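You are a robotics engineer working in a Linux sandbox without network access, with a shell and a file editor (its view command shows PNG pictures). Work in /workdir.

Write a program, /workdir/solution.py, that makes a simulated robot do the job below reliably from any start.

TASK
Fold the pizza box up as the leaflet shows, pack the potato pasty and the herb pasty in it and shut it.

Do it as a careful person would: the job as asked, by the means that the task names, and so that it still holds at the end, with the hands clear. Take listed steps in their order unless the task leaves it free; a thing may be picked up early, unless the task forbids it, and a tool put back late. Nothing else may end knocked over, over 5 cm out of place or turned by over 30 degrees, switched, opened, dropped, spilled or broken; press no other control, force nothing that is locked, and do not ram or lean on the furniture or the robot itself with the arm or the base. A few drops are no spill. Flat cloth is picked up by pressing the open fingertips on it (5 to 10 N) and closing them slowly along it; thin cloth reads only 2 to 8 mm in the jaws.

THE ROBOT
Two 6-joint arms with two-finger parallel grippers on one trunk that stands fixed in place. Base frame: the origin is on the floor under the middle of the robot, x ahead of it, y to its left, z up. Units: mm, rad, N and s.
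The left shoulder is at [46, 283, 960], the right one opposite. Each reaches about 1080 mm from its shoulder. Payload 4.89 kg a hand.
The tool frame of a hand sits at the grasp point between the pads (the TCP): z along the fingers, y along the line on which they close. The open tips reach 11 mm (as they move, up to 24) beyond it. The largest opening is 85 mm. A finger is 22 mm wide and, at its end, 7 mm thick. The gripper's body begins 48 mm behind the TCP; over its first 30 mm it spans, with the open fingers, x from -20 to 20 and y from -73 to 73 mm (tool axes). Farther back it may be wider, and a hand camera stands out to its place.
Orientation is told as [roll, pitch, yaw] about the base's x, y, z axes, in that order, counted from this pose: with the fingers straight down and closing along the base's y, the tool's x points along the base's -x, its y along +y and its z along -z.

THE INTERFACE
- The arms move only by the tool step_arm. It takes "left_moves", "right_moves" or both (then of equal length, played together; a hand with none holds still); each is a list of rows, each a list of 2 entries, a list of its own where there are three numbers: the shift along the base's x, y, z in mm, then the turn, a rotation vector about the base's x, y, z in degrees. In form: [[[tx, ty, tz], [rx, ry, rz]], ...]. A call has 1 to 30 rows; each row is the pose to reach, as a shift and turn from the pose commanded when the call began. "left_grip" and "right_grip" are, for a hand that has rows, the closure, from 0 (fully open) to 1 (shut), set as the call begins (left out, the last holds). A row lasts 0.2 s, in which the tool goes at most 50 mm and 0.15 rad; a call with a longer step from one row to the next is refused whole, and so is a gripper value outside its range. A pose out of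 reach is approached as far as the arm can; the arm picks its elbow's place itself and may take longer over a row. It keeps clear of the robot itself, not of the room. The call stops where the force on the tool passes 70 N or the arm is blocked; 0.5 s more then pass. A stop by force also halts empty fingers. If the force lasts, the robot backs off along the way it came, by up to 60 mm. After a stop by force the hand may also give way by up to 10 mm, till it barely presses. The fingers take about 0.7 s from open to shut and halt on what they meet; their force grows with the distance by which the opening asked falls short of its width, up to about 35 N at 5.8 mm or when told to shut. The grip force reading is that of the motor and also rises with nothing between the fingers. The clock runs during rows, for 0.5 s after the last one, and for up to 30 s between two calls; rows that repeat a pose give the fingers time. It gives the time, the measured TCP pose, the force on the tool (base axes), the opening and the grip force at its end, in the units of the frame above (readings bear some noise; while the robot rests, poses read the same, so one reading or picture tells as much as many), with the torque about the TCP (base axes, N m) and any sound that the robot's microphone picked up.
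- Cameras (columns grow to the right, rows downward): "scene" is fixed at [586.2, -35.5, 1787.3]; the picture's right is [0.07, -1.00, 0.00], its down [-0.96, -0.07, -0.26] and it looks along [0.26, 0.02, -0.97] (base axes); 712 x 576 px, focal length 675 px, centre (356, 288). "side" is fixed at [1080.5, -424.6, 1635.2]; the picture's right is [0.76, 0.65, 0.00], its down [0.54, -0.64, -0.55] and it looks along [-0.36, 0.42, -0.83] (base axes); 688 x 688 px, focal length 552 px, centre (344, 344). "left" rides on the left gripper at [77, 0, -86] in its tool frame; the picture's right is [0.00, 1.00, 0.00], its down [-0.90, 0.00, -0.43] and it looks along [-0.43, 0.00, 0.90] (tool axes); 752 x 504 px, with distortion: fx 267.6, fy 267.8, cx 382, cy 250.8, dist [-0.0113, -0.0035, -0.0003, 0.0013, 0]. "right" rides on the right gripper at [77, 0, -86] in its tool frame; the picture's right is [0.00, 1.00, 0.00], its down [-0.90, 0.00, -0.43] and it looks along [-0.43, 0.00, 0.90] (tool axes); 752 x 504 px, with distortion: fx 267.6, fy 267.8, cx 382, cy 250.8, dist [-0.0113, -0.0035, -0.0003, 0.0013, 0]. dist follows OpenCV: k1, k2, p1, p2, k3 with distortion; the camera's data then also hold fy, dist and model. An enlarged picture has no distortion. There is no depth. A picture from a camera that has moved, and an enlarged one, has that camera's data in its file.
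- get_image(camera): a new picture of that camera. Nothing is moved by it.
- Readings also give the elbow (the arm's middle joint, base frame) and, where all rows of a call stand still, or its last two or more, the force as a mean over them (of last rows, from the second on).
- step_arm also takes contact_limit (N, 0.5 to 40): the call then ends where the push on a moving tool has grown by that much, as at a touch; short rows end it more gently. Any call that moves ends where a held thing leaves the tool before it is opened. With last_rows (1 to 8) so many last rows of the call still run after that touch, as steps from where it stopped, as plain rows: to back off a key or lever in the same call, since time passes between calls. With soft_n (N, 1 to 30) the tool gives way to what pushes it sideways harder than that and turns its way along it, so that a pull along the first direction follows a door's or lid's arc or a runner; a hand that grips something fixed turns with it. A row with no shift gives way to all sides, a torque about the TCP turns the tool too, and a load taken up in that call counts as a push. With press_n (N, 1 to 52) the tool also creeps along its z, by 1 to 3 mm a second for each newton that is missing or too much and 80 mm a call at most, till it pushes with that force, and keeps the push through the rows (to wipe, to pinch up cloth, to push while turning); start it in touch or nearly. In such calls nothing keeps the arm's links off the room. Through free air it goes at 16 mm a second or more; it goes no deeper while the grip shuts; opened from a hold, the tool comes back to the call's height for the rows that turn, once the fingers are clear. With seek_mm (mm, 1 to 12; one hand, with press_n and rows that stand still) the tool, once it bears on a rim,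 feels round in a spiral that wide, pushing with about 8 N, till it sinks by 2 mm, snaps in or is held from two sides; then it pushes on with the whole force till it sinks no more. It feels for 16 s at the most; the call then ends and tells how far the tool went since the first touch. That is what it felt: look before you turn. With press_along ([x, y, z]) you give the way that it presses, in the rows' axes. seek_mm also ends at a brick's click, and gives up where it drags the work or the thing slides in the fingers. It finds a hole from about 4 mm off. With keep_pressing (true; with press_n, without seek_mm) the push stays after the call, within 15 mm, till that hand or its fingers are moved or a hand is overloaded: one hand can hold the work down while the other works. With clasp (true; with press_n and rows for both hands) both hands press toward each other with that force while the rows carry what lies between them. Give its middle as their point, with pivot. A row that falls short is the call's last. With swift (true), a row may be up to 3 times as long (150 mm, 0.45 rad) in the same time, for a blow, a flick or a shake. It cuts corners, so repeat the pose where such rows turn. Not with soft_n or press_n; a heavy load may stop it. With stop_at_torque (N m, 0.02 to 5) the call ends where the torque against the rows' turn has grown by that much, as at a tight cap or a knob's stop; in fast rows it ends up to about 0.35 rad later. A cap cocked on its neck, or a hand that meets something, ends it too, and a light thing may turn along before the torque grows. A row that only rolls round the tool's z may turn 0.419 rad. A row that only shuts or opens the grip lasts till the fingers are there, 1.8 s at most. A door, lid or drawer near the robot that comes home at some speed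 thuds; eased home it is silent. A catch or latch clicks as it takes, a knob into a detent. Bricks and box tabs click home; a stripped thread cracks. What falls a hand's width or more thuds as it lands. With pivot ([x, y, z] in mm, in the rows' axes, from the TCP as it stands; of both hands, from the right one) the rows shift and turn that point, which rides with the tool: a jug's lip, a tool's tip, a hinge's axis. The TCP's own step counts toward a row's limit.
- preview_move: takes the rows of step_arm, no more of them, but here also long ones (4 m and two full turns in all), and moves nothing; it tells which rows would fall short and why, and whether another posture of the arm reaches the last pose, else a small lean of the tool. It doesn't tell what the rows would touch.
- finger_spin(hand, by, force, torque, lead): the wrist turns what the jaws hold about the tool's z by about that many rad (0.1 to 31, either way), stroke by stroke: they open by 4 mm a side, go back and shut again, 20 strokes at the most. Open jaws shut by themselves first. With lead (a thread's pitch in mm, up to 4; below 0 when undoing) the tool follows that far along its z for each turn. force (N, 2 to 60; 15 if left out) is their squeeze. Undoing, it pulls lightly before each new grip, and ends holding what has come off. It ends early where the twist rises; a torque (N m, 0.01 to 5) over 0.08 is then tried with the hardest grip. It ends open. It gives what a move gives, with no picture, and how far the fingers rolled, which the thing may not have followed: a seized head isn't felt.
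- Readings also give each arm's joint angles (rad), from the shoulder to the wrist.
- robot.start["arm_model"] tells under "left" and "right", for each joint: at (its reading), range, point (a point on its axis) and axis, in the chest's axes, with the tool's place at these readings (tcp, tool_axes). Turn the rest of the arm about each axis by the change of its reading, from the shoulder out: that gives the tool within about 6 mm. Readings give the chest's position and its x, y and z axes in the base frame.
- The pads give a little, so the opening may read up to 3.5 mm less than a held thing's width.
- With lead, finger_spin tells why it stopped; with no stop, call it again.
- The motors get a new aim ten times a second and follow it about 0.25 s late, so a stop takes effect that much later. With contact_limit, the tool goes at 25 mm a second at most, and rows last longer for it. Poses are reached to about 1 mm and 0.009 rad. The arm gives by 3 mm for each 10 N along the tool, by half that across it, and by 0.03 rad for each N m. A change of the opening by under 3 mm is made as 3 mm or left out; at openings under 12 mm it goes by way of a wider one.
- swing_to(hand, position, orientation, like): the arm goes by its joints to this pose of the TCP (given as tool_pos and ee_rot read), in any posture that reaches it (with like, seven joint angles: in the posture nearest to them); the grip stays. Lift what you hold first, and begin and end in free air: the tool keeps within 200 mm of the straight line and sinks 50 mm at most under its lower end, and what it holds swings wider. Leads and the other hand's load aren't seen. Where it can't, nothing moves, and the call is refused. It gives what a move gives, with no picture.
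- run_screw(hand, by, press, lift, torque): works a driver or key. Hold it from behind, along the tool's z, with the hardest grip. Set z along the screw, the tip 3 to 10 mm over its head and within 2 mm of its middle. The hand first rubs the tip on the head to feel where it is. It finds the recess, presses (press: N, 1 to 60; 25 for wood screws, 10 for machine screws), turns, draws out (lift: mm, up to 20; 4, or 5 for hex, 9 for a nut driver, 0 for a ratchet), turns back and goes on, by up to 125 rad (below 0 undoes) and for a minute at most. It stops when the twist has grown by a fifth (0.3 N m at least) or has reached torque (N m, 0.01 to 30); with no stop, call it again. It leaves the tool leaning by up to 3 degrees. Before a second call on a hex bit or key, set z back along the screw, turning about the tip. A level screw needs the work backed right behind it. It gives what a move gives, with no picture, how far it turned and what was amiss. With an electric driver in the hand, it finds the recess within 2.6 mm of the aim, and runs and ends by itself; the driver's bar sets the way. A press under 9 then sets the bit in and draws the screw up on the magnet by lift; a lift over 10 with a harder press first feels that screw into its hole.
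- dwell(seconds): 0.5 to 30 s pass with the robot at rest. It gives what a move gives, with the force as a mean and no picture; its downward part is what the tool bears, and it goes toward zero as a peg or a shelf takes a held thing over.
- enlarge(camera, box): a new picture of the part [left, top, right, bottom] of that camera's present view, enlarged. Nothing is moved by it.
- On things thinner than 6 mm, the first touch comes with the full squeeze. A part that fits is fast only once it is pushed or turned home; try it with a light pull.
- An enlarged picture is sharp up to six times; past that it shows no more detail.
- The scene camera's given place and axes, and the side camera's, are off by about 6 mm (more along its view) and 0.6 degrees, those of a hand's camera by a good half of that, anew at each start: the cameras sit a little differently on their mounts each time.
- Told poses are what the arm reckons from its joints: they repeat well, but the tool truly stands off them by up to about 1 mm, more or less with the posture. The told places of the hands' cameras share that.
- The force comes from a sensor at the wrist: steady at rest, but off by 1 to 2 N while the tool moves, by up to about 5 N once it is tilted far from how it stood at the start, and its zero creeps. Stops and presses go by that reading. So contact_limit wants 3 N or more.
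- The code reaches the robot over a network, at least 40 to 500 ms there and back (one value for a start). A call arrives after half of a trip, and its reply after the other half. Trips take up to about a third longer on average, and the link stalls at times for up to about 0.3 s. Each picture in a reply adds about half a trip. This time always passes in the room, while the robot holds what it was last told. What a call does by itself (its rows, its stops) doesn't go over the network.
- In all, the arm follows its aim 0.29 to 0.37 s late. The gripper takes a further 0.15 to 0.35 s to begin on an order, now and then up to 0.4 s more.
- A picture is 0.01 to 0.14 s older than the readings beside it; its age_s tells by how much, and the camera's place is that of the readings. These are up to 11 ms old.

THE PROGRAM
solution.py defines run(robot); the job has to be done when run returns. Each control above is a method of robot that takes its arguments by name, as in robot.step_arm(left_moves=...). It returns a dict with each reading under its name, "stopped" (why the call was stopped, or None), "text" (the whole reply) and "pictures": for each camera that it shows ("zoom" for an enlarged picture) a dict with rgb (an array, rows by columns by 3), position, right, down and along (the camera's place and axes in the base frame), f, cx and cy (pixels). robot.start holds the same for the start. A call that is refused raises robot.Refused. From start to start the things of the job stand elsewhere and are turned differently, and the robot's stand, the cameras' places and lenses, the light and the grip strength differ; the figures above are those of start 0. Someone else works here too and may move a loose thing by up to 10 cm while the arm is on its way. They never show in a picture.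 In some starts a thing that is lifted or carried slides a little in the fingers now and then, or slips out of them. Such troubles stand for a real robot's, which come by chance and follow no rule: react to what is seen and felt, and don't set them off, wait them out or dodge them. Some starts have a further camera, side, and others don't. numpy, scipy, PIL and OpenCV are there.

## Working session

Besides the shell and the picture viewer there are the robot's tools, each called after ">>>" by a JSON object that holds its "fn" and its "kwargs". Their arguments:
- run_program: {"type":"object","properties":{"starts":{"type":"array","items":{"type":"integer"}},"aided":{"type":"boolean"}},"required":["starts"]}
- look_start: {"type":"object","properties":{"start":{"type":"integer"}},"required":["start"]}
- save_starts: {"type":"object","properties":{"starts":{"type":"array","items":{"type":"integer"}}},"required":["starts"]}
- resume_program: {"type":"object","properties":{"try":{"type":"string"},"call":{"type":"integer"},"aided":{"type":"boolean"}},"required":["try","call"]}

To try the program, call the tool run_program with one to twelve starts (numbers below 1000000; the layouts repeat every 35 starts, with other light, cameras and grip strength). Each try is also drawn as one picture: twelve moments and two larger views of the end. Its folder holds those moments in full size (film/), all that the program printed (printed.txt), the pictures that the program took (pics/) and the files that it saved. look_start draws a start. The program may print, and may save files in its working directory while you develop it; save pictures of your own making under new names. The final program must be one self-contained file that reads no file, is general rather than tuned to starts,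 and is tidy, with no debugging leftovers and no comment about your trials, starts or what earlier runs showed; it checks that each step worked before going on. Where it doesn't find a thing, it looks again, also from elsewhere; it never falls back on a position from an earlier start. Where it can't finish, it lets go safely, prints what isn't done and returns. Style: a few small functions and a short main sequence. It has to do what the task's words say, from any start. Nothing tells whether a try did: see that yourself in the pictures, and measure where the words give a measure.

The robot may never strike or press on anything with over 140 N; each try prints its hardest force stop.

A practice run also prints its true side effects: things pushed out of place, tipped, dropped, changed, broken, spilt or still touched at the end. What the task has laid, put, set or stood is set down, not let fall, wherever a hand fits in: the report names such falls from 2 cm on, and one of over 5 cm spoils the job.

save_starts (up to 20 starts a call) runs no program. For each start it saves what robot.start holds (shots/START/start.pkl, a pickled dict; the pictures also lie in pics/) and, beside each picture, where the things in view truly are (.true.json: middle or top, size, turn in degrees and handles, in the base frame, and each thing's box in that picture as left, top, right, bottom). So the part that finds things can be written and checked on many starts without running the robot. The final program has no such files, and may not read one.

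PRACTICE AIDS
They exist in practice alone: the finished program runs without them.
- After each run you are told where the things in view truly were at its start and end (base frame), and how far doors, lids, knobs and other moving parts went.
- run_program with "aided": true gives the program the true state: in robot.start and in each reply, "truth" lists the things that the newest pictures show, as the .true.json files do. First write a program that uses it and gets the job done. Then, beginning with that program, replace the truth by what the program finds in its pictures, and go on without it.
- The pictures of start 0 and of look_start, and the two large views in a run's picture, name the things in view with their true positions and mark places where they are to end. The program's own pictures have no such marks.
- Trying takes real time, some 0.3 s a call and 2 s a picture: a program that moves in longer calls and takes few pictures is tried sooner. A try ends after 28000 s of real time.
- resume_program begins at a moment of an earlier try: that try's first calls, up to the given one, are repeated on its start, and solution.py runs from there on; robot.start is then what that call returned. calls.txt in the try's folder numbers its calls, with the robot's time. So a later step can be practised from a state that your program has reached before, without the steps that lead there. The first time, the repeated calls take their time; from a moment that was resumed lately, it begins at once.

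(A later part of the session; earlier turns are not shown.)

```bash
cd /workdir; cat dev/core.py dev/see.py
```

```text
import cv2
import numpy as np
from scipy import ndimage, optimize
from scipy.spatial.transform import Rotation

# Gripper, in the tool frame (mm).
DOWN = np.diag([-1.0, 1.0, -1.0])
PAD_HALF_WIDTH, PAD_THICK, TIP_SHUT, FULL_OPEN = 11.0, 7.5, 24.2, 85.0
U, V, UP = np.eye(3)


class Trouble(Exception):
    """A step did not work."""


def cos_sin(degrees):
    return np.cos(np.radians(degrees)), np.sin(np.radians(degrees))


def turn(x=0.0, y=0.0, z=0.0):
    """Rotation matrix of a rotation vector in degrees."""
    return Rotation.from_rotvec([x, y, z], degrees=True).as_matrix()


def turn_between(a, b):
    return Rotation.from_matrix(b @ a.T).as_rotvec(degrees=True)


def attitude(lean_u=0.0, lean_v=0.0, spin=0.0):
    """Fingers down, spun about the vertical, then the wrist leant toward +u and +v."""
    return turn(-lean_v, lean_u) @ turn(z=spin) @ DOWN


def tip_depth(opening):
    """How far the fingertips reach beyond the TCP; the fingers swing on parallel links."""
    return TIP_SHUT - 57.0 + np.sqrt(57.2 ** 2 - (opening / 2 - 5.5) ** 2)


def tip_at(point, rot, toward=(0, 0, 0), opening=0.0):
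    """TCP pose that puts the tips' middle, or their outermost edge `toward` a side, at point."""
    side = np.sign(np.round(rot.T @ np.asarray(toward, float), 2))
    offset = [side[0] * PAD_HALF_WIDTH, side[1] * (opening / 2 + PAD_THICK), tip_depth(opening)]
    return np.asarray(point, float) - rot @ offset, rot


def shifted(pose, by):
    return pose[0] + by, pose[1]


def blend(a, b, share):
    return a[0] + share * (b[0] - a[0]), turn(*share * turn_between(a[1], b[1])) @ a[1]


class Frame:
    """A level frame on the table: origin in the base frame, yaw in degrees."""

    def __init__(self, origin=(0, 0, 0), yaw=0.0):
        self.origin, self.yaw, self.axes = np.array(origin, float), yaw, turn(z=yaw)

    def point(self, local):
        return self.origin + np.asarray(local, float) @ self.axes.T

    def local(self, point):
        return (np.asarray(point, float) - self.origin) @ self.axes

    def to_base(self, pose):
        return self.point(pose[0]), self.axes @ pose[1]

    def from_base(self, pose):
        return self.local(pose[0]), self.axes.T @ pose[1]


class Cell:
    """The robot, its latest readings and the frame in which the hands are told their poses."""

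    def __init__(self, robot):
        self.robot, self.reading, self.frame = robot, robot.start, Frame()
        self.left, self.right = Hand(self, "left"), Hand(self, "right")
        self.edge = None

    def wait(self, seconds):
        self.reading = self.robot.dwell(seconds=seconds)

    def picture(self, camera):
        return balanced(self.robot.get_image(camera=camera)["pictures"][camera])

    def move(self, paths, step=48.0, degrees=8.4, opening=None, **options):
        """Take each hand through its poses, all in step; returns why they were stopped, or None."""
        rows = {hand: [hand.aim] for hand in paths}
        for poses in zip(*paths.values()):
            legs = {hand: (rows[hand][-1], self.frame.to_base(pose)) for hand, pose in zip(paths, poses)}
            count = int(np.ceil(max(max(np.linalg.norm(b[0] - a[0]) / step, 1e-3,
                                        np.linalg.norm(turn_between(a[1], b[1])) / degrees)
                                    for a, b in legs.values())))
            for hand, leg in legs.items():
                rows[hand] += [blend(*leg, (k + 1) / count) for k in range(count)]
        for first in range(1, max(map(len, rows.values())), 30):
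            for hand in paths:
                part, start = rows[hand][first:first + 30], hand.aim
                options[hand.name + "_moves"] = [[(p - start[0]).tolist(), turn_between(start[1], r).tolist()]
                                                 for p, r in part]
                if opening is not None:
                    options[hand.name + "_grip"] = float(np.clip(1 - opening / FULL_OPEN, 0, 1))
                hand.aim = part[-1]
            self.reading = self.robot.step_arm(**options)
            if self.reading["stopped"]:
                for hand in paths:
                    hand.sync()
                if "contact_limit" not in options and "left the tool" not in self.reading["stopped"]:
                    raise Trouble(f"a move was cut short: {self.reading['stopped']}")
                return self.reading["stopped"]
        return None

    def travel(self, paths, opening=None):
        """A quick move through free air; the hands have to arrive."""
        self.move(paths, step=70.0, degrees=16.0, opening=opening, swift=True)
        for again in (True, False):
            if any(hand.lag() > 3 for hand in paths):
                self.wait(0.5)
            astray = [hand for hand in paths if hand.lag() > 3]
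            for hand in astray:
                dbg('astray', hand, self.reading['text'][:300], pic=False)
                hand.sync()
                if not again:
                    raise Trouble(f"the {hand.name} hand could not get to its place")
                hand.move(paths[hand][-1])


class Hand:
    def __init__(self, cell, name):
        self.cell, self.name = cell, name
        self.mount_error = np.zeros(6)
        self.sync()

    def read(self, key):
        return np.array(self.cell.reading[f"{self.name}_{key}"], float)

    def measured(self):
        return self.read("tool_pos"), Rotation.from_euler("xyz", self.read("ee_rot")).as_matrix() @ DOWN

    def sync(self):
        """Take the measured pose for the commanded one; right only in free air."""
        self.aim = self.measured()

    def lag(self):
        return np.linalg.norm(self.measured()[0] - self.aim[0])

    @property
    def pose(self):
        return self.cell.frame.from_base(self.measured())

    @property
    def target(self):
        return self.cell.frame.from_base(self.aim)

    @property
    def force(self):
        return self.read("wrist_force") @ self.cell.frame.axes

    def picture(self):
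        return remounted(self.cell.picture(self.name), self.mount_error)

    def move(self, *poses, **options):
        return self.cell.move({self: poses}, **options)

    def travel(self, *poses, opening=None):
        self.cell.travel({self: poses}, opening)

    def shift(self, by, **options):
        return self.move(shifted(self.target, by), **options)

    def feel(self, by, what, limit=3.0, step=2.0):
        """Creep along `by` until the fingers touch something."""
        start = self.aim
        if not self.shift(by, contact_limit=limit, step=step):
            raise Trouble(f"the {self.name} hand did not find {what}")
        way = self.cell.frame.axes @ by / np.linalg.norm(by)
        self.aim = shifted(start, way * ((self.aim[0] - start[0]) @ way))

    def pin(self, rot, u, v, newtons=40.0):
        """Press the shut fingers on the box's floor and keep them pressing."""
        self.travel(tip_at((u, v, 110), rot), opening=0)
        self.move(tip_at((u, v, 11), rot, -UP))
        self.feel(-16 * UP, "the box's floor", limit=4, step=3)
        self.move(*[shifted(self.target, [-2, 0, 0])] * 6, press_n=newtons, press_along=[0, 0, -1],
                  keep_pressing=True)

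    def rise(self, by=110.0):
        """Come straight up from where the hand stands."""
        self.sync()
        self.shift(by * UP)
        self.sync()


# The blank, in its own frame: origin under the floor's middle, u across, v toward the lid (mm).
CARD = 3.0
SIDE_U, WALL, EAR_V, END_V = 81.4, 49.2, 83.1, 86.6
WING_U, WING, LID, FLAP = 77.0, 41.0, 162.8, 41.0
HALF_OUTLINE = [(0, -190.8), (28.5, -190.8), (31, -193.8), (61, -193.8), (63.5, -190.8), (75.5, -190.8),
                (79, -143), (85, -144.5), (118, -144.5), (128.7, -124), (128.7, -85), (130.6, -85),
                (130.6, 85), (128.7, 85), (128.7, 118), (118, 139), (84, 139), (84, 143), (92.7, 148),
                (102, 157.7), (110, 170), (118, 186.5), (118, 276), (78.5, 293), (78.5, 298.5),
                (72, 300), (60, 340), (0, 340)]
OUTLINE = np.array(HALF_OUTLINE + [(-u, v) for u, v in HALF_OUTLINE[-2:0:-1]], float)
TABLE_HEIGHT = 740.0
TABLE_COLOUR = np.array([95.0, 125.0, 110.0])
MOUNT_DOUBT = np.array([3.5, 3.5, 3.5, 0.4, 0.4, 0.4])
MAP_STEP = 2.0
MAP_X, MAP_Y = np.arange(400, 1300, MAP_STEP), np.arange(-700, 800, MAP_STEP)


def warmth(colours):
    """Above 0 for card, wood and pastry, below 0 for the green table, about 0 for grey things."""
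    return (colours[..., 0] - colours[..., 1]) / (colours[..., 0] + colours[..., 1] + 40.0)


def is_table(colours):
    return (warmth(colours) < -0.05) & (colours[..., 1] > 0.96 * colours[..., 2])


def balanced(picture):
    """The picture, smoothed and with its colour cast taken out by way of the table's colour."""
    image = cv2.GaussianBlur(np.asarray(picture["rgb"], np.float32), (0, 0), 0.7)
    table = image[(warmth(image) < -0.06) & (image[..., 1] > 0.93 * image[..., 2])]
    if len(table) > 2000:
        gains = TABLE_COLOUR / np.median(table, 0)
        image *= gains / gains[1]
    return {**picture, "rgb": image}


def camera_axes(picture):
    return np.array([picture["right"], picture["down"], picture["along"]], float).T


def remounted(picture, error):
    """The picture with its camera shifted (mm) and turned (degrees) along the camera's own axes."""
    axes = camera_axes(picture)
    right, down, along = (axes @ turn(*error[3:])).T
    return {**picture, "position": picture["position"] + axes @ error[:3],
            "right": right, "down": down, "along": along}


def project(picture, points):
    x, y, depth = np.moveaxis((points - np.array(picture["position"])) @ camera_axes(picture), -1, 0)
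    x, y = x / np.maximum(depth, 1.0), y / np.maximum(depth, 1.0)
    if picture.get("dist") is not None:
        k1, k2, p1, p2, k3 = picture["dist"]
        r2 = np.minimum(x * x + y * y, 4.0)
        gain = 1 + k1 * r2 + k2 * r2 ** 2 + k3 * r2 ** 3
        x, y = (x * gain + 2 * p1 * x * y + p2 * (r2 + 2 * x * x),
                y * gain + p1 * (r2 + 2 * y * y) + 2 * p2 * x * y)
    return picture["cx"] + picture["f"] * x - 0.5, picture["cy"] + picture.get("fy", picture["f"]) * y - 0.5


def colours_at(picture, points):
    """The picture's colours at a 2-D array of points in space; black outside the picture."""
    columns, rows = project(picture, points)
    return cv2.remap(picture["rgb"], columns.astype(np.float32), rows.astype(np.float32), cv2.INTER_LINEAR)


def top_view(picture, height):
    return colours_at(picture, np.stack(np.broadcast_arrays(MAP_X[:, None], MAP_Y, height), -1))


def outline_samples(outline, spacing=5.0):
    """Points along an outline that runs anticlockwise, with their outward normals."""
    points, normals = [], []
    for a, b in zip(outline, np.roll(outline, -1, 0)):
        length = np.linalg.norm(b - a)
        for along in np.arange(3.0, length - 2.0, spacing):
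            points.append([*(a + (b - a) * along / length), 0.0])
            normals.append([(b - a)[1] / length, (a - b)[0] / length, 0.0])
    return np.array(points), np.array(normals)


def search_blank(picture):
    """Rough pose of the flat blank: card inside its outline and table around it."""
    view = top_view(picture, TABLE_HEIGHT)[::2, ::2]
    table, card = (np.pad(m.astype(np.float32), 100) for m in (is_table(view), warmth(view) > 0.05))
    best = (-np.inf, None)
    for yaw in range(-180, 180, 4):
        inside = np.zeros((201, 201), np.float32)
        corners = OUTLINE @ turn(z=yaw)[:2, :2].T / (2 * MAP_STEP) + 100
        cv2.fillPoly(inside, [np.round(corners[:, ::-1]).astype(np.int32)], 1)
        rim = cv2.dilate(inside, np.ones((9, 9))) - inside
        score = (cv2.matchTemplate(table, rim / rim.sum() - 3 * inside / inside.sum(), cv2.TM_CCORR)
                 + cv2.matchTemplate(card, 0.5 * inside / inside.sum(), cv2.TM_CCORR))
        row, column = np.unravel_index(score.argmax(), score.shape)
        if score[row, column] > best[0]:
            best = score[row, column], Frame((MAP_X[2 * row], MAP_Y[2 * column], TABLE_HEIGHT), yaw)
    return best[1]


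def edge_equations(picture, frame, outline, thickness, reach):
    """How far the card's edges lie off the outline, and how pose and camera errors would explain it."""
    points, normals = outline_samples(outline)
    spots, ways = frame.point(points), normals @ frame.axes.T
    spots[:, 2] += thickness * (np.sum(ways * (picture["position"] - spots), 1) < 0)
    colours = colours_at(picture, spots[:, None] + np.linspace(-reach, reach, 49)[:, None] * ways[:, None])
    red = colours[..., 0] - colours[..., 1]
    halfway = (red[:, :4].mean(1) + red[:, -4:].mean(1)) / 2
    offsets = ((red > halfway[:, None]).mean(1) * 2 - 1) * reach
    usable = (warmth(colours[:, :4]).min(1) > 0.04) & is_table(colours[:, -4:]).all(1)
    rays, axes = spots - picture["position"], camera_axes(picture)
    across = ways - UP * (np.sum(ways * rays, 1) / rays[:, 2])[:, None]
    terms = np.c_[ways[:, :2], np.radians(np.cross(spots - frame.origin, ways)[:, 2]),
                  -across @ axes, -np.radians(np.cross(rays, across) @ axes)]
    return np.c_[terms, offsets][usable]


def fit_outline(pictures, frame, outline=OUTLINE, thickness=CARD, doubt=MOUNT_DOUBT):
    """Refine a pose and the camera's mount on the card's edges; also returns the length that agrees."""
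    error = np.zeros(6)
    for reach in (18.0, 10.0, 6.0, 5.0):
        rows = np.vstack([edge_equations(remounted(picture, error), frame, outline, thickness, reach)
                          for picture in pictures])
        step, weights = np.zeros(9), np.ones(len(rows))
        prior = np.diag(np.r_[0.02, 0.02, 0.05, 1.5 / doubt])
        for _ in range(8):
            system = np.vstack([rows * weights[:, None], np.c_[prior, -prior @ np.r_[0, 0, 0, error]]])
            step = np.linalg.lstsq(system[:, :9], system[:, 9], rcond=None)[0]
            misses = rows[:, :9] @ step - rows[:, 9]
            weights = 1 / np.hypot(1, misses * 6 / reach)
        frame, error = Frame(frame.origin + [*step[:2], 0], frame.yaw + step[2]), error + step[3:]
    return frame, error, 5.0 * np.sum(np.abs(misses) < 2.0) / len(pictures)


def table_edge(picture):
    """x of the table's near edge, or None."""
    view = top_view(picture, TABLE_HEIGHT)
    table = ndimage.binary_opening(is_table(view), iterations=3)
    first = table.argmax(0)
    starts = MAP_X[first[(first > 4) & (view[first - 4, np.arange(len(first))].sum(1) > 0)]]
    agreed = starts[np.sum(np.abs(starts[:, None] - starts) <= MAP_STEP, 1) > 40]
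    return np.mean(agreed[agreed < agreed.min() + 12]) - MAP_STEP / 2 if len(agreed) else None
```

```bash
cd /workdir; cat dev/place.py dev/fold.py dev/dbg.py dev/t4.py dev/t5.py; cat mk.sh
```

```text
# The blank is folded with its near side over the table's edge, where a finger gets under it.
WORK_Y, FROM_EDGE, SLIP = 170.0, 52.0, 5.0
LOOKOUTS = ((WORK_Y, 240), (WORK_Y - 70, 330), (WORK_Y + 70, 330))


def reaching(hand, point, spin=0.0):
    """Attitude with the wrist leant toward the shoulder as far as it takes to reach the point."""
    start = hand.cell.robot.start
    shoulder = np.add(start["chest position"], start["arm_model"][hand.name]["point"][0])
    away = (point - shoulder)[:2]
    lean = np.degrees(np.arcsin(np.clip((np.linalg.norm(away) - 830) / 300, 0, 0.75)))
    return attitude(*(-lean * away / np.linalg.norm(away)), spin)


def park(cell):
    """Both hands up and aside, out of the cameras' way."""
    cell.frame = Frame()
    cell.travel({hand: [((hand.aim[0][0], hand.aim[0][1], 1000), hand.aim[1]), ((500, y, 1020), attitude())]
                 for hand, y in ((cell.left, 450), (cell.right, -350))})


def view_from(hand, x, y, height, spin=0.0):
    """A picture from the hand's camera, with the hand at a place over the table."""
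    place = np.array([x, y, TABLE_HEIGHT + height])
    hand.cell.frame = Frame()
    hand.travel((place, attitude()), *[(place, attitude(spin=spin))] * 2, opening=0)
    return hand.picture()


def survey(cell):
    """Calibrate the left hand's camera on the blank, seen from three sides, and find the table's edge."""
    rough = table_edge(cell.picture("scene")) or table_edge(cell.left.picture())
    if rough is None:
        raise Trouble("the table was not found")
    for y, height in LOOKOUTS:
        pictures = [view_from(cell.left, rough + 100, y, height, spin) for spin in (90, -90, 0)]
        blank, error, length = fit_outline(pictures, search_blank(pictures[-1]))
        edge = table_edge(remounted(pictures[-1], error))
        dbg_blank(cell, blank, error, length, edge)
        if length > 600 and edge is not None and abs(edge - rough) < 40:
            cell.left.mount_error, cell.edge = error, edge
            return blank
    raise Trouble("the flat box was not found")


def find_blank(cell):
    for y, height in LOOKOUTS:
        picture = view_from(cell.left, cell.edge + 100, y, height)
        blank, _, length = fit_outline([picture], search_blank(picture), doubt=MOUNT_DOUBT / 20)
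        dbg_blank(cell, blank, _, length, None)
        if length > 450:
            return blank
    raise Trouble("the flat box was not found")


def drag(cell, start, goal):
    """Slide the blank along the table under two fingertips."""
    on_lid = next((v for v in (230, 200, 170) if start.point((30, v, 0))[0] > cell.edge + 30), 140)
    spots = {cell.left: (30, on_lid, CARD), cell.right: (0, -60, CARD)}
    stages = [Frame(start.origin + share * (goal.origin - start.origin), start.yaw + share * (goal.yaw - start.yaw))
              for share in np.linspace(0, 1, 5)]
    paths = {}
    for hand, spot in spots.items():
        rot = min((reaching(hand, frame.point(spot)) for frame in (start, goal)), key=lambda r: -r[2, 2])
        points = [frame.point(spot) for frame in stages]
        way = points[-1] - points[-2]
        points[-1] = points[-1] + SLIP * way / max(np.linalg.norm(way), 2.0)
        paths[hand] = [tip_at(point + 3 * UP, rot, -UP) for point in points]
    press = {"press_n": 18, "press_along": [0, 0, -1]}
    cell.travel({hand: [shifted(path[0], 70 * UP)] for hand, path in paths.items()}, opening=0)
    cell.move({hand: path[:1] for hand, path in paths.items()}, step=25)
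    cell.move({hand: path[:1] * 7 for hand, path in paths.items()}, **press)
    cell.move({hand: path[1:] for hand, path in paths.items()}, step=20, **press)
    dbg('dragged', cell.left, cell.right.force, pic=False)
    cell.move({hand: [shifted(path[-1], 90 * UP), shifted(path[-1], [0, aside, 160])]
               for (hand, path), aside in zip(paths.items(), (0, -200))})
    cell.left.sync()
    cell.right.sync()


def place_blank(cell):
    """Bring the blank to the table's edge, square to it and between the arms."""
    park(cell)
    blank, ends = survey(cell), [(0, -190, 0), (0, 280, 0)]
    goal = Frame((cell.edge + FROM_EDGE, WORK_Y, TABLE_HEIGHT))
    for _ in range(6):
        drag(cell, blank, goal)
        blank = find_blank(cell)
        if np.all(np.abs(blank.point(ends) - goal.point(ends))[:, :2] < [6, 20]):
            cell.frame = blank
            return
    raise Trouble("the flat box would not slide to the table's edge")


CREASE_TIME = 4.0
STRIP, FRONT = 6.6, 104.2


def on_panel(hinge, outward, angle, radius):
    """Point on the outer face of a panel that is raised by `angle` from lying flat along `outward`."""
    c, s = cos_sin(angle)
    return hinge + radius * (c * outward + s * UP) + CARD / 2 * (s * outward - c * UP)


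def prise_up(hand, hinge, outward, length, angle, squeeze, rot):
    """Press the fingertips against a flat panel's edge, carry it up by friction and let it go."""
    def at(point):
        return tip_at(point, rot, -outward)

    start = on_panel(hinge, outward, 0, length + 6)
    for attempt in range(2):
        hand.travel(at(start + 70 * UP), opening=0)
        hand.move(at(start + 5 * UP))
        free = hand.force
        hand.feel(-12 * UP, "the table", step=1.5)
        hand.feel(-14 * outward, "the card's edge", limit=4, step=1.5)
        error = hand.target[0] - at(on_panel(hinge, outward, 0, length))[0]
        hand.shift(-squeeze * outward - UP, step=1.5)
        dbg('squeezed', hand, error, pic=False)
        angles = np.linspace(0, 1, 15)[1:] ** 1.5 * angle
        hand.move(*[at(on_panel(hinge, outward, a, length - squeeze) + error) for a in angles])
        carried = np.linalg.norm(hand.force - free) > 2.0
        dbg('prised', hand, carried)
        hand.shift(length * (1 - np.cos(np.radians(angle))) * outward + 14 * outward)
        if carried:
            return
    raise Trouble("a panel would not come up from the table")


def fold_side(hand, side):
    """Fold a side wall well past upright, so that it springs back to nearly upright."""
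    hinge, outward = np.array([side * SIDE_U, 0, CARD / 2]), side * U
    rot, below = attitude(), 10.0
    if side > 0:
        prise_up(hand, hinge, outward, WALL, 35, 5.0, rot)
        first = 13
    else:
        first = 0
        hand.travel(tip_at(on_panel(hinge, outward, 0, WALL + 10) + 90 * UP, rot, -outward), opening=0)
    path = [on_panel(hinge, outward, first, WALL + 8) - below * UP]
    path += [on_panel(hinge, outward, a, WALL - np.interp(a, [40, 80], [5, 0])) - below * UP
             for a in np.linspace(first, 90, 12)]
    poses = [tip_at(p, rot, -outward) for p in path]
    hand.move(poses[0])
    hand.move(*poses[1:], step=8)
    over = [tip_at(on_panel(hinge, outward, a, WALL - below) + [0, (a - 90) * 0.6, 0],
                   attitude(0, (a - 90) * 0.3), -outward)
            for a in np.linspace(98, 140, 6)]
    hand.move(*over)
    hand.cell.wait(CREASE_TIME)
    hand.move(*over[::-2], shifted(over[0], 12 * outward + 30 * UP), shifted(over[0], 12 * outward + 70 * UP))
    dbg('side done', hand)


def fold_ear(hand, side, end, rot):
    """Sweep an ear round its upright hinge until it nearly lies along the side wall."""
    def at(angle, radius, height=18.0):
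        c, s = cos_sin(angle)
        along, behind = np.array([-side * s, end * c, 0]), np.array([side * c, end * s, 0])
        reach = np.abs(behind @ rot[:, :2]) @ [PAD_HALF_WIDTH, PAD_THICK] + CARD / 2
        return tip_at(np.array([side * SIDE_U, end * EAR_V, height]) + radius * along + reach * behind, rot)

    hand.travel(at(-24, 40, 85), opening=0)
    sweep = [at(a, 38) for a in np.linspace(-10, 165, 13)]
    hand.move(at(-24, 40), *sweep, step=20)
    hand.cell.wait(CREASE_TIME)
    dbg('ear held', hand)
    hand.move(*sweep[:5:-2], at(80, 38, 85), step=30)
    dbg('ear done', hand)


def hold_by_ears(hand):
    """Press both back ears onto the floor: that stands the side walls upright and pins the box."""
    rot, spot = attitude(spin=-90), np.array([0, EAR_V - 1, 0])
    hand.travel(tip_at(spot + 110 * UP, rot, opening=85), opening=85)
    hand.move(tip_at(spot + 54 * UP, rot, opening=85), step=15)
    dbg('on ears', hand)
    hand.move(*[tip_at(spot + 42 * UP, rot, opening=58)] * 3, opening=58)
    dbg('ears down', hand)
    hand.move(*[hand.target] * 6, press_n=14, press_along=[0, 0, -1], keep_pressing=True)
    dbg('ears pressed', hand)


def lift_from_below(hand, end, near_u, radius, angle):
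    """Raise the front (end -1) or the lid (end 1) with a finger under its overhanging edge."""
    hinge, outward, rot = np.array([0, end * END_V, CARD / 2]), end * V, attitude(-55)

    def at(angle, u):
        c, s = cos_sin(angle)
        return tip_at(on_panel(hinge, outward, angle, radius) + u * U + s * PAD_THICK * outward - 4 * c * UP, rot)

    outside = shifted(at(0, near_u - 25), -12 * UP)
    hand.travel(shifted(outside, 90 * UP), opening=0)
    hand.move(outside)
    hand.move(shifted(at(0, near_u + 8), -12 * UP), step=12)
    hand.move(*[at(a, near_u + np.interp(a, [5, 20], [8, 16])) for a in np.linspace(0, angle, 16)])


def raise_front(hand):
    lift_from_below(hand, -1, -77, 85, 88)
    dbg('front lifted', hand)
    hand.shift([0, -75, -10], step=20)
    hand.shift([-30, -10, 60])
    dbg('front let go', hand)


def on_inner_wall(angle, radius, front=90.0):
    """Point and normal on the inner wall, rolled by `angle` over the top of the raised front wall."""
    def along(degrees):
        return turn(-degrees) @ -V

    crease = np.array([0, -END_V, CARD / 2]) + WALL * along(front) + STRIP * along(front + min(0.75 * angle, 95))
    normal = along(front + angle - 90)
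    return crease + radius * along(front + angle) + CARD / 2 * normal, normal


def push_inner_wall(hand):
    """Stand the front wall up and push the inner wall over the ears with the shut fingers."""
    rot, hinge = attitude(0, -8), np.array([0, -END_V, CARD / 2])

    def over(angle):
        point, normal = on_inner_wall(angle, np.interp(angle, [0, 80, 84, 150], [37, 35, 20, 21]) + 5 * (angle > 82))
        return tip_at(point, rot, -normal)

    up = [tip_at(on_panel(hinge, -V, a, FRONT) - np.interp(a, [40, 90], [7, 11]) * UP, rot, V)
          for a in np.linspace(25, 90, 9)]
    hand.travel(shifted(up[0], 80 * UP), opening=0)
    hand.move(up[0])
    hand.move(*up[1:], step=15)
    dbg('front up', hand)
    hand.move(*map(over, (10, 20, 26, 30, 33, 36, 39, 42)))
    dbg('push', hand)
    hand.move(*map(over, range(45, 81, 4)))
    dbg('push', hand)
    hand.move(*map(over, range(86, 151, 8)), step=8)
    dbg('push', hand)
    hand.cell.wait(CREASE_TIME)
    hand.move(*map(over, (120, 90, 60)), shifted(over(60), [0, -30, 50]), step=15)
    dbg('pushed', hand)


def lock_front(hand):
    """Squeeze front and inner wall together between the jaws until the tabs click into the slots."""
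    def lead(point, lean, gap):
        rot = attitude(0, -lean)
        return point - rot @ [0, gap / 2, tip_depth(gap)], rot

    path = [lead(on_inner_wall(angle, 30, front)[0], lean, 48)
            for front, angle, lean in ((46, 66, 56), (54, 78, 54), (66, 84, 50), (78, 90, 44), (90, 98, 38))]
    hand.travel(shifted(path[0], [0, -35, 45]), opening=48)
    hand.move(path[0], step=20)
    hand.move(*path[1:], step=8)
    dbg('lead', hand, hand.cell.left.force)
    for angle, lean in ((115, 31), (132, 24), (148, 16), (160, 8), (170, 2)):
        point = on_inner_wall(angle, 30)[0]
        gap = (point[1] + END_V + CARD / 2) / cos_sin(lean)[0]
        hand.move(lead(point, lean, gap), step=15, opening=gap)
    hand.move(*[tip_at((0, 3.3 - END_V, 16), attitude())] * 3, opening=0)
    dbg('shut', hand, hand.read('grasp_force'))
    hand.move(*[hand.target] * 2, opening=50)
    dbg('opened', hand)
    hand.rise(90)
    dbg('front done', hand)


def fold_walls(cell):
    left, right = cell.left, cell.right
    left.travel(tip_at((-100, 150, 150), attitude()))
    right.pin(attitude(0, -30, 90), 0, -15)
    fold_side(left, -1)
    left.travel(tip_at((0, 90, 120), attitude()))
    fold_side(left, 1)
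    for side in (1, -1):
        fold_ear(left, side, 1, attitude())
    left.travel(tip_at((0, 180, 150), attitude(0, 28)))
    right.rise()
    right.travel(tip_at((0, -200, 150), attitude(-5, -15)))
    left.pin(attitude(0, 30, 0), 0, 22)
    for side in (1, -1):
        fold_ear(right, side, -1, attitude(-5, -15))



np.set_printoptions(precision=1,suppress=True,linewidth=200)
TRUTH={}
def note(r):
    for t in r.get('truth',[]) or []: TRUTH[t['name']]=t
    return {t['name'] for t in r.get('truth',[]) or []}
SH={'left side':'Ls','right side':'Rs','left front ear':'Lfe','right front ear':'Rfe','left back ear':'Lbe','right back ear':'Rbe','front wall':'F','wall top':'T','inner wall':'I','back wall':'B','lid':'lid','left lid wing':'Lw','right lid wing':'Rw','lid flap':'flap'}
def dbg(tag,hand,*more,cam=None,pic=True):
    c=hand.cell
    seen=note(c.robot.get_image(camera=cam or hand.name)) if pic else set()
    b=TRUTH.get('pizza box'); s=''
    if b and 'pizza box' in seen:
        s=f"box {((np.array(b['centre'])-c.frame.origin)@c.frame.axes).round().astype(int)} {b['yaw']:.0f}"+(f" tilt{b['tilt']}" if b['tilt'] else '')
    s+=' '+' '.join(f"{v}={TRUTH['pizza box '+k]['now']:.0f}" for k,v in SH.items() if 'pizza box '+k in seen and abs(TRUTH['pizza box '+k]['now'])>.9)
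    snd=[l for l in c.reading['text'].split('\n') if 'sound' in l or 'heard' in l]
    print(f"{c.reading['t']:.0f}s {tag}: e={hand.pose[0]-hand.target[0]} F={hand.force} w={hand.read('gripper_width')} {s}",*more)
def true_frame(cell):
    note(cell.robot.get_image(camera='scene'))
    b=TRUTH['pizza box']; a=[TRUTH[k]['axis'] for k in ('pizza box back wall','pizza box lid') if k in TRUTH][0]
    return Frame([b['centre'][0],b['centre'][1],740],(np.degrees(np.arctan2(a[1],a[0]))+b['yaw'])/2)
def dbg_blank(cell,blank,error,length,edge):
    b=TRUTH.get('pizza box')
    print(f"{cell.reading['t']:.0f}s blank",blank.origin,f"{blank.yaw:.1f}",'mount',error,'len',length,'edge',edge and round(edge,1),'true',b and (b['centre'],b['yaw']))

def watch(robot):
    """record truth from every picture"""
    class W:
        def __getattr__(s,k): return getattr(robot,k)
        def step_arm(s,**k):
            r=robot.step_arm(**k)
            x=[f"{k}={v}" for k,v in r.items() if not k.startswith(('left','right','chest')) and k not in('stopped','text','t','truth','pictures')]
            h=r['text'].split('\n')[0]
            if x or any(w in r['text'] for w in('click','thud','sound','hear')): print(f"  {r['t']:.0f}s EXTRA",x,[l for l in r['text'].split('\n') if any(w in l for w in('click','thud','sound','hear'))])
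            return r
        def get_image(s,**k):
            r=robot.get_image(**k); note(r); return r
    note(robot.start)
    return W()

def run(robot):
    try: main(robot)
    except Exception as e:
        import traceback
        print('EXC',repr(e)[:300],[f"{f.name}:{f.lineno}" for f in traceback.extract_tb(e.__traceback__)][1:])
def mock_run(robot):
    cell=Cell(robot); f=true_frame(cell); cell.edge=f.origin[0]-52
    park(cell)
    drag(cell,Frame([850,262,740],30),f)
    drag(cell,Frame([850,-40,740],-29),f)
    cell.frame=f
    fold_walls(cell)
    raise_front(cell.right)
    roll_front(cell.right)
def main(robot):
    cell=Cell(watch(robot))
    place_blank(cell)
    fold_walls(cell)
    dbg('walls',cell.right,cell.frame.origin,cell.frame.yaw,cell.edge,cam='side')
    raise_front(cell.right)
    roll_front(cell.right)
    dbg('end',cell.right,cam='side')
def go(cell):
    L,R=cell.left,cell.right
    hold_by_ears(L)
    push_inner_wall(R)
    lock_front(R)
    L.rise()
    dbg('end',R); dbg('end',L)
def mock_run(robot):
    cell=Cell(robot); cell.frame=true_frame(cell); go(cell)
def main(robot):
    cell=Cell(watch(robot)); cell.frame=Frame([633.6,170.5,740],0.87); cell.edge=579.6
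    raise_front(cell.right); cell.left.rise(); go(cell)
#!/bin/sh
cd /workdir; cat dev/core.py dev/see.py dev/place.py dev/fold.py dev/lid.py dev/pack.py dev/dbg.py dev/$1.py > solution.py
```

```bash
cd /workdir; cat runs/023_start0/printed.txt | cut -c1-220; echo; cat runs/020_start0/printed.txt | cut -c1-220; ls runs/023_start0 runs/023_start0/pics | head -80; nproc
```

```text
176s front lifted: e=[0.1 0.1 0.3] F=[-0.1 -0.2 -0.1] w=0.0 box [0 0 1] 0 Ls=73 Rs=75 Lfe=92 Rfe=92 Lbe=94 Rbe=90 F=86 T=6 I=5
178s front let go: e=[-0.4 -1.  -0.7] F=[-0.1  1.6  0.3] w=0.0 box [0 0 1] 0 Ls=73 Rs=75 Lfe=92 Rfe=92 Lbe=94 Rbe=90 F=41 T=1 I=1
184s on ears: e=[0.9 0.2 0.4] F=[-0.3 -0.2  0.6] w=84.8 box [0 0 2] 0 Ls=73 Rs=75 Lfe=92 Rfe=92 Lbe=94 Rbe=90 T=1 I=1
  185s EXTRA ['stopped in row 3 (left hand)=the held thing left the tool; the commanded pose is now the measured one'] []
185s ears down: e=[0. 0. 0.] F=[0.6 0.3 2.8] w=58.0 box [-1  1  1] 0 Ls=87 Rs=88 Lfe=92 Rfe=92 Lbe=93 Rbe=90 T=1 I=1
187s ears pressed: e=[ 0.6 -0.3 -5. ] F=[-0.5  0.3 12.4] w=60.5 box [-1  1  1] 0 Ls=92 Rs=92 Lfe=92 Rfe=92 Lbe=93 Rbe=91 T=1 I=1
194s front up: e=[-0.3 -0.5 -0.1] F=[ 0.4 -0.7  1. ] w=0.0 box [-1  1  1] 0 Ls=92 Rs=92 Lfe=92 Rfe=92 Lbe=93 Rbe=91 F=86 T=5 I=4
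196s push: e=[ 0.1 -0.9  0.9] F=[-0.6 -2.1  4.4] w=0.0 box [0 0 1] 0 Ls=92 Rs=92 Lfe=92 Rfe=92 Lbe=93 Rbe=91 F=91 T=23 I=13
199s push: e=[0.  0.1 1.7] F=[ 0.7 -0.   5.1] w=0.0 box [0 0 1] 0 Ls=92 Rs=92 Lfe=92 Rfe=92 Lbe=93 Rbe=91 F=91 T=58 I=13
202s push: e=[-0.   1.4  2.1] F=[0.1 3.5 5.7] w=0.0 box [0 0 1] 0 Ls=92 Rs=92 Lfe=92 Rfe=92 Lbe=93 Rbe=90 F=90 T=73 I=78
210s pushed: e=[-0.5 -0.4 -0.5] F=[0.2 0.5 0.6] w=0.0 box [-1  1  1] 0 Ls=92 Rs=92 Lfe=92 Rfe=92 Lbe=92 Rbe=90 F=51 T=41 I=44
217s lead: e=[-0.2 -1.5  0.6] F=[ 0.7 -1.4  2. ] w=48.3 box [-1  1  1] 0 Ls=92 Rs=92 Lfe=92 Rfe=92 Lbe=92 Rbe=90 F=80 T=53 I=55 [ 1.4 -0.9  8.3]
  218s EXTRA ['stopped in row 1 (right hand)=the held thing left the tool; the commanded pose is now the measured one'] []
  222s EXTRA ['stopped in row 1 (right hand)=the held thing left the tool; the commanded pose is now the measured one'] []
227s shut: e=[-0.1 -0.   3.7] F=[-1.6 -0.9  6.9] w=9.2 box [-1  1  1] 1 Ls=92 Rs=92 Lfe=90 Rfe=90 Lbe=91 Rbe=90 F=90 T=63 I=116 22.6
229s opened: e=[-0.2  0.2  3.6] F=[0.2 0.6 0.9] w=50.4 box [-1  0  1] 1 Ls=92 Rs=92 Lfe=90 Rfe=90 Lbe=91 Rbe=90 F=86 T=57 I=88
231s front done: e=[0. 0. 0.] F=[0.5 0.2 0.3] w=50.4 box [-1  0  1] 1 Ls=92 Rs=92 Lfe=90 Rfe=90 Lbe=91 Rbe=90 F=52 T=42 I=65
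233s end: e=[0.  0.1 0.2] F=[0.  0.6 0.4] w=50.4 box [-2  0  2] 1 Ls=79 Rs=80 Lfe=90 Rfe=90 Lbe=91 Rbe=89 F=52 T=42 I=65
233s end: e=[0. 0. 0.] F=[-0.  -0.2 -0.1] w=57.5 box [-2  0  2] 1 Ls=79 Rs=80 Lfe=90 Rfe=90 Lbe=91 Rbe=89 F=52 T=42 I=65

176s front lifted: e=[-0.1 -0.2  0.4] F=[-0.  -0.5 -0.2] w=0.0 box [0 0 1] 0 Ls=73 Rs=75 Lfe=92 Rfe=92 Lbe=94 Rbe=90 F=86 T=6 I=5
178s front let go: e=[-0.3 -0.6 -0.7] F=[-0.3  1.6  0.3] w=0.0 box [0 0 1] 0 Ls=73 Rs=75 Lfe=92 Rfe=92 Lbe=94 Rbe=90 F=41 T=1 I=1
184s on ears: e=[1.1 0.3 0.1] F=[-0.2 -0.2  1.2] w=85.3 box [-1  1  2] 0 Ls=73 Rs=75 Lfe=92 Rfe=92 Lbe=94 Rbe=90 T=1 I=1
185s ears down: e=[0.8 0.4 1.6] F=[0.1 0.3 3. ] w=58.0 box [-1  1  1] 0 Ls=87 Rs=88 Lfe=92 Rfe=92 Lbe=93 Rbe=90 T=1 I=1
188s ears pressed: e=[0. 0. 0.] F=[-0.8 -0.3  3.3] w=58.0 box [-1  1  1] 0 Ls=92 Rs=92 Lfe=92 Rfe=92 Lbe=93 Rbe=91 T=1 I=1
194s front up: e=[-0.6 -0.2 -0.7] F=[ 1.3 -1.4  0.5] w=0.0 box [-1  2  2] 0 Ls=92 Rs=91 Lfe=92 Rfe=92 Lbe=94 Rbe=91 F=86 T=5 I=4
196s push 40: e=[-0.3 -0.4  0.1] F=[ 0.3 -1.9  3.3] w=0.0 box [-1  2  1] 0 Ls=92 Rs=91 Lfe=92 Rfe=92 Lbe=94 Rbe=91 F=91 T=21 I=13
198s push 80: e=[-0.9  0.6  1.1] F=[0.5 0.2 4.7] w=0.0 box [-1  2  1] 0 Ls=92 Rs=91 Lfe=92 Rfe=92 Lbe=94 Rbe=91 F=91 T=63 I=13
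199s push 110: e=[-0.4  0.3  1. ] F=[ 0.8 -1.7  4.7] w=0.0 box [-1  2  1] 0 Ls=92 Rs=91 Lfe=92 Rfe=92 Lbe=94 Rbe=91 F=91 T=92 I=10
200s push 130: e=[-0.5  1.6  2.3] F=[0.8 2.3 6.9] w=0.0 box [-1  2  1] 0 Ls=92 Rs=91 Lfe=92 Rfe=92 Lbe=94 Rbe=91 F=91 T=99 I=20
202s push 150: e=[-0.5  2.6  3.2] F=[0.8 5.1 8.4] w=0.0 box [-1  1  1] 0 Ls=92 Rs=92 Lfe=91 Rfe=92 Lbe=93 Rbe=90 F=90 T=99 I=42
209s pushed: e=[-0.  -0.3 -0.9] F=[-0.2  0.5 -0.1] w=0.0 box [-1  1  1] 0 Ls=92 Rs=92 Lfe=90 Rfe=90 Lbe=93 Rbe=90 F=52 T=57 I=22
213s backed: e=[-0.7 -0.3 -0.5] F=[ 1.3 -0.5 -1. ] w=85.3 box [ 0 13  1] 0 Ls=92 Rs=92 Lfe=90 Rfe=90 Lbe=103 Rbe=100 F=72 T=57 I=22
217s clamp 70: e=[-0.7 -0.  -1.2] F=[ 0.5  0.8 -0.3] w=53.1 box [-1 21  5] 0 tilt3 Ls=92 Rs=92 Lfe=90 Rfe=90 Lbe=115 Rbe=113 F=41 T=73 I=36 B=2 49 16.9
218s clamp 90: e=[-0.5 -0.4 -0.3] F=[0.9 1.8 0.8] w=52.7 box [ 0 21  1] 0 Ls=92 Rs=92 Lfe=90 Rfe=90 Lbe=114 Rbe=112 F=45 T=74 I=39 49 15.4
220s clamp 110: e=[-0.2  0.4  2.5] F=[0.7 3.  7.1] w=48.1 box [ 0 24  1] 0 Ls=92 Rs=92 Lfe=88 Rfe=91 Lbe=117 Rbe=115 F=45 T=37 I=88 44 18.7
222s clamp 130: e=[0.5 2.5 6.1] F=[-0.7  7.  11. ] w=46.8 box [ 0 23  1] 0 Ls=92 Rs=92 Lfe=93 Rfe=91 Lbe=116 Rbe=114 F=48 T=18 I=106 35 29.3
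223s clamp 148: e=[0.4 2.4 4.6] F=[1.5 5.4 8.1] w=47.7 box [ 0 21  1] 0 Ls=92 Rs=92 Lfe=97 Rfe=91 Lbe=113 Rbe=111 F=48 T=20 I=103 26 33.0
224s clamp 160: e=[-0.2  1.1  2.9] F=[1.9 3.2 3.4] w=48.1 box [ 0 19  2] 0 Ls=92 Rs=92 Lfe=101 Rfe=91 Lbe=111 Rbe=109 F=48 T=27 I=97 20 34.4
225s clamp 170: e=[0.6 1.2 4.9] F=[2.  0.6 9.1] w=48.1 box [ 0 19  1] 0 Ls=92 Rs=92 Lfe=102 Rfe=91 Lbe=111 Rbe=109 F=48 T=32 I=92 15 33.9
226s shut: e=[0.7 3.  8.3] F=[-0.9  5.1 15. ] w=48.1 box [ 0 18  1] 1 Ls=92 Rs=92 Lfe=102 Rfe=91 Lbe=111 Rbe=109 F=47 T=36 I=88 33.5
229s opened: e=[0.7 2.8 8.4] F=[ 0.9 -0.5  0.3] w=68.5 box [ 0 18  1] 0 Ls=92 Rs=92 Lfe=93 Rfe=91 Lbe=110 Rbe=109 F=46 T=40 I=58
230s front done: e=[0. 0. 0.] F=[-0.7 -0.9  0.4] w=68.5 box [ 0 18  1] 0 Ls=92 Rs=92 Lfe=92 Rfe=91 Lbe=110 Rbe=109 F=46 T=40 I=58
232s end: e=[ 0.   0.1 -0.5] F=[-0.3 -1.1  0.1] w=68.5 box [ 0 18  2] 0 Ls=79 Rs=80 Lfe=92 Rfe=91 Lbe=94 Rbe=91 F=46 T=40 I=58
232s end: e=[0. 0. 0.] F=[-0.4 -0.5 -0.2] w=56.7 box [ 0 18  2] 0 Ls=79 Rs=80 Lfe=92 Rfe=91 Lbe=94 Rbe=91 F=46 T=40 I=58
runs/023_start0:
calls.txt
film
film.png
pics
printed.txt
solution.py

runs/023_start0/pics:
119_right.json
119_right.png
122_right.json
122_right.png
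126_left.json
126_left.png
128_left.json
128_left.png
131_left.json
131_left.png
135_right.json
135_right.png
137_right.json
137_right.png
140_right.json
140_right.png
142_right.json
142_right.png
146_right.json
146_right.png
150_right.json
150_right.png
158_right.json
158_right.png
160_right.json
160_right.png
162_right.json
162_right.png
164_right.json
164_right.png
165_left.json
165_left.png
2
```

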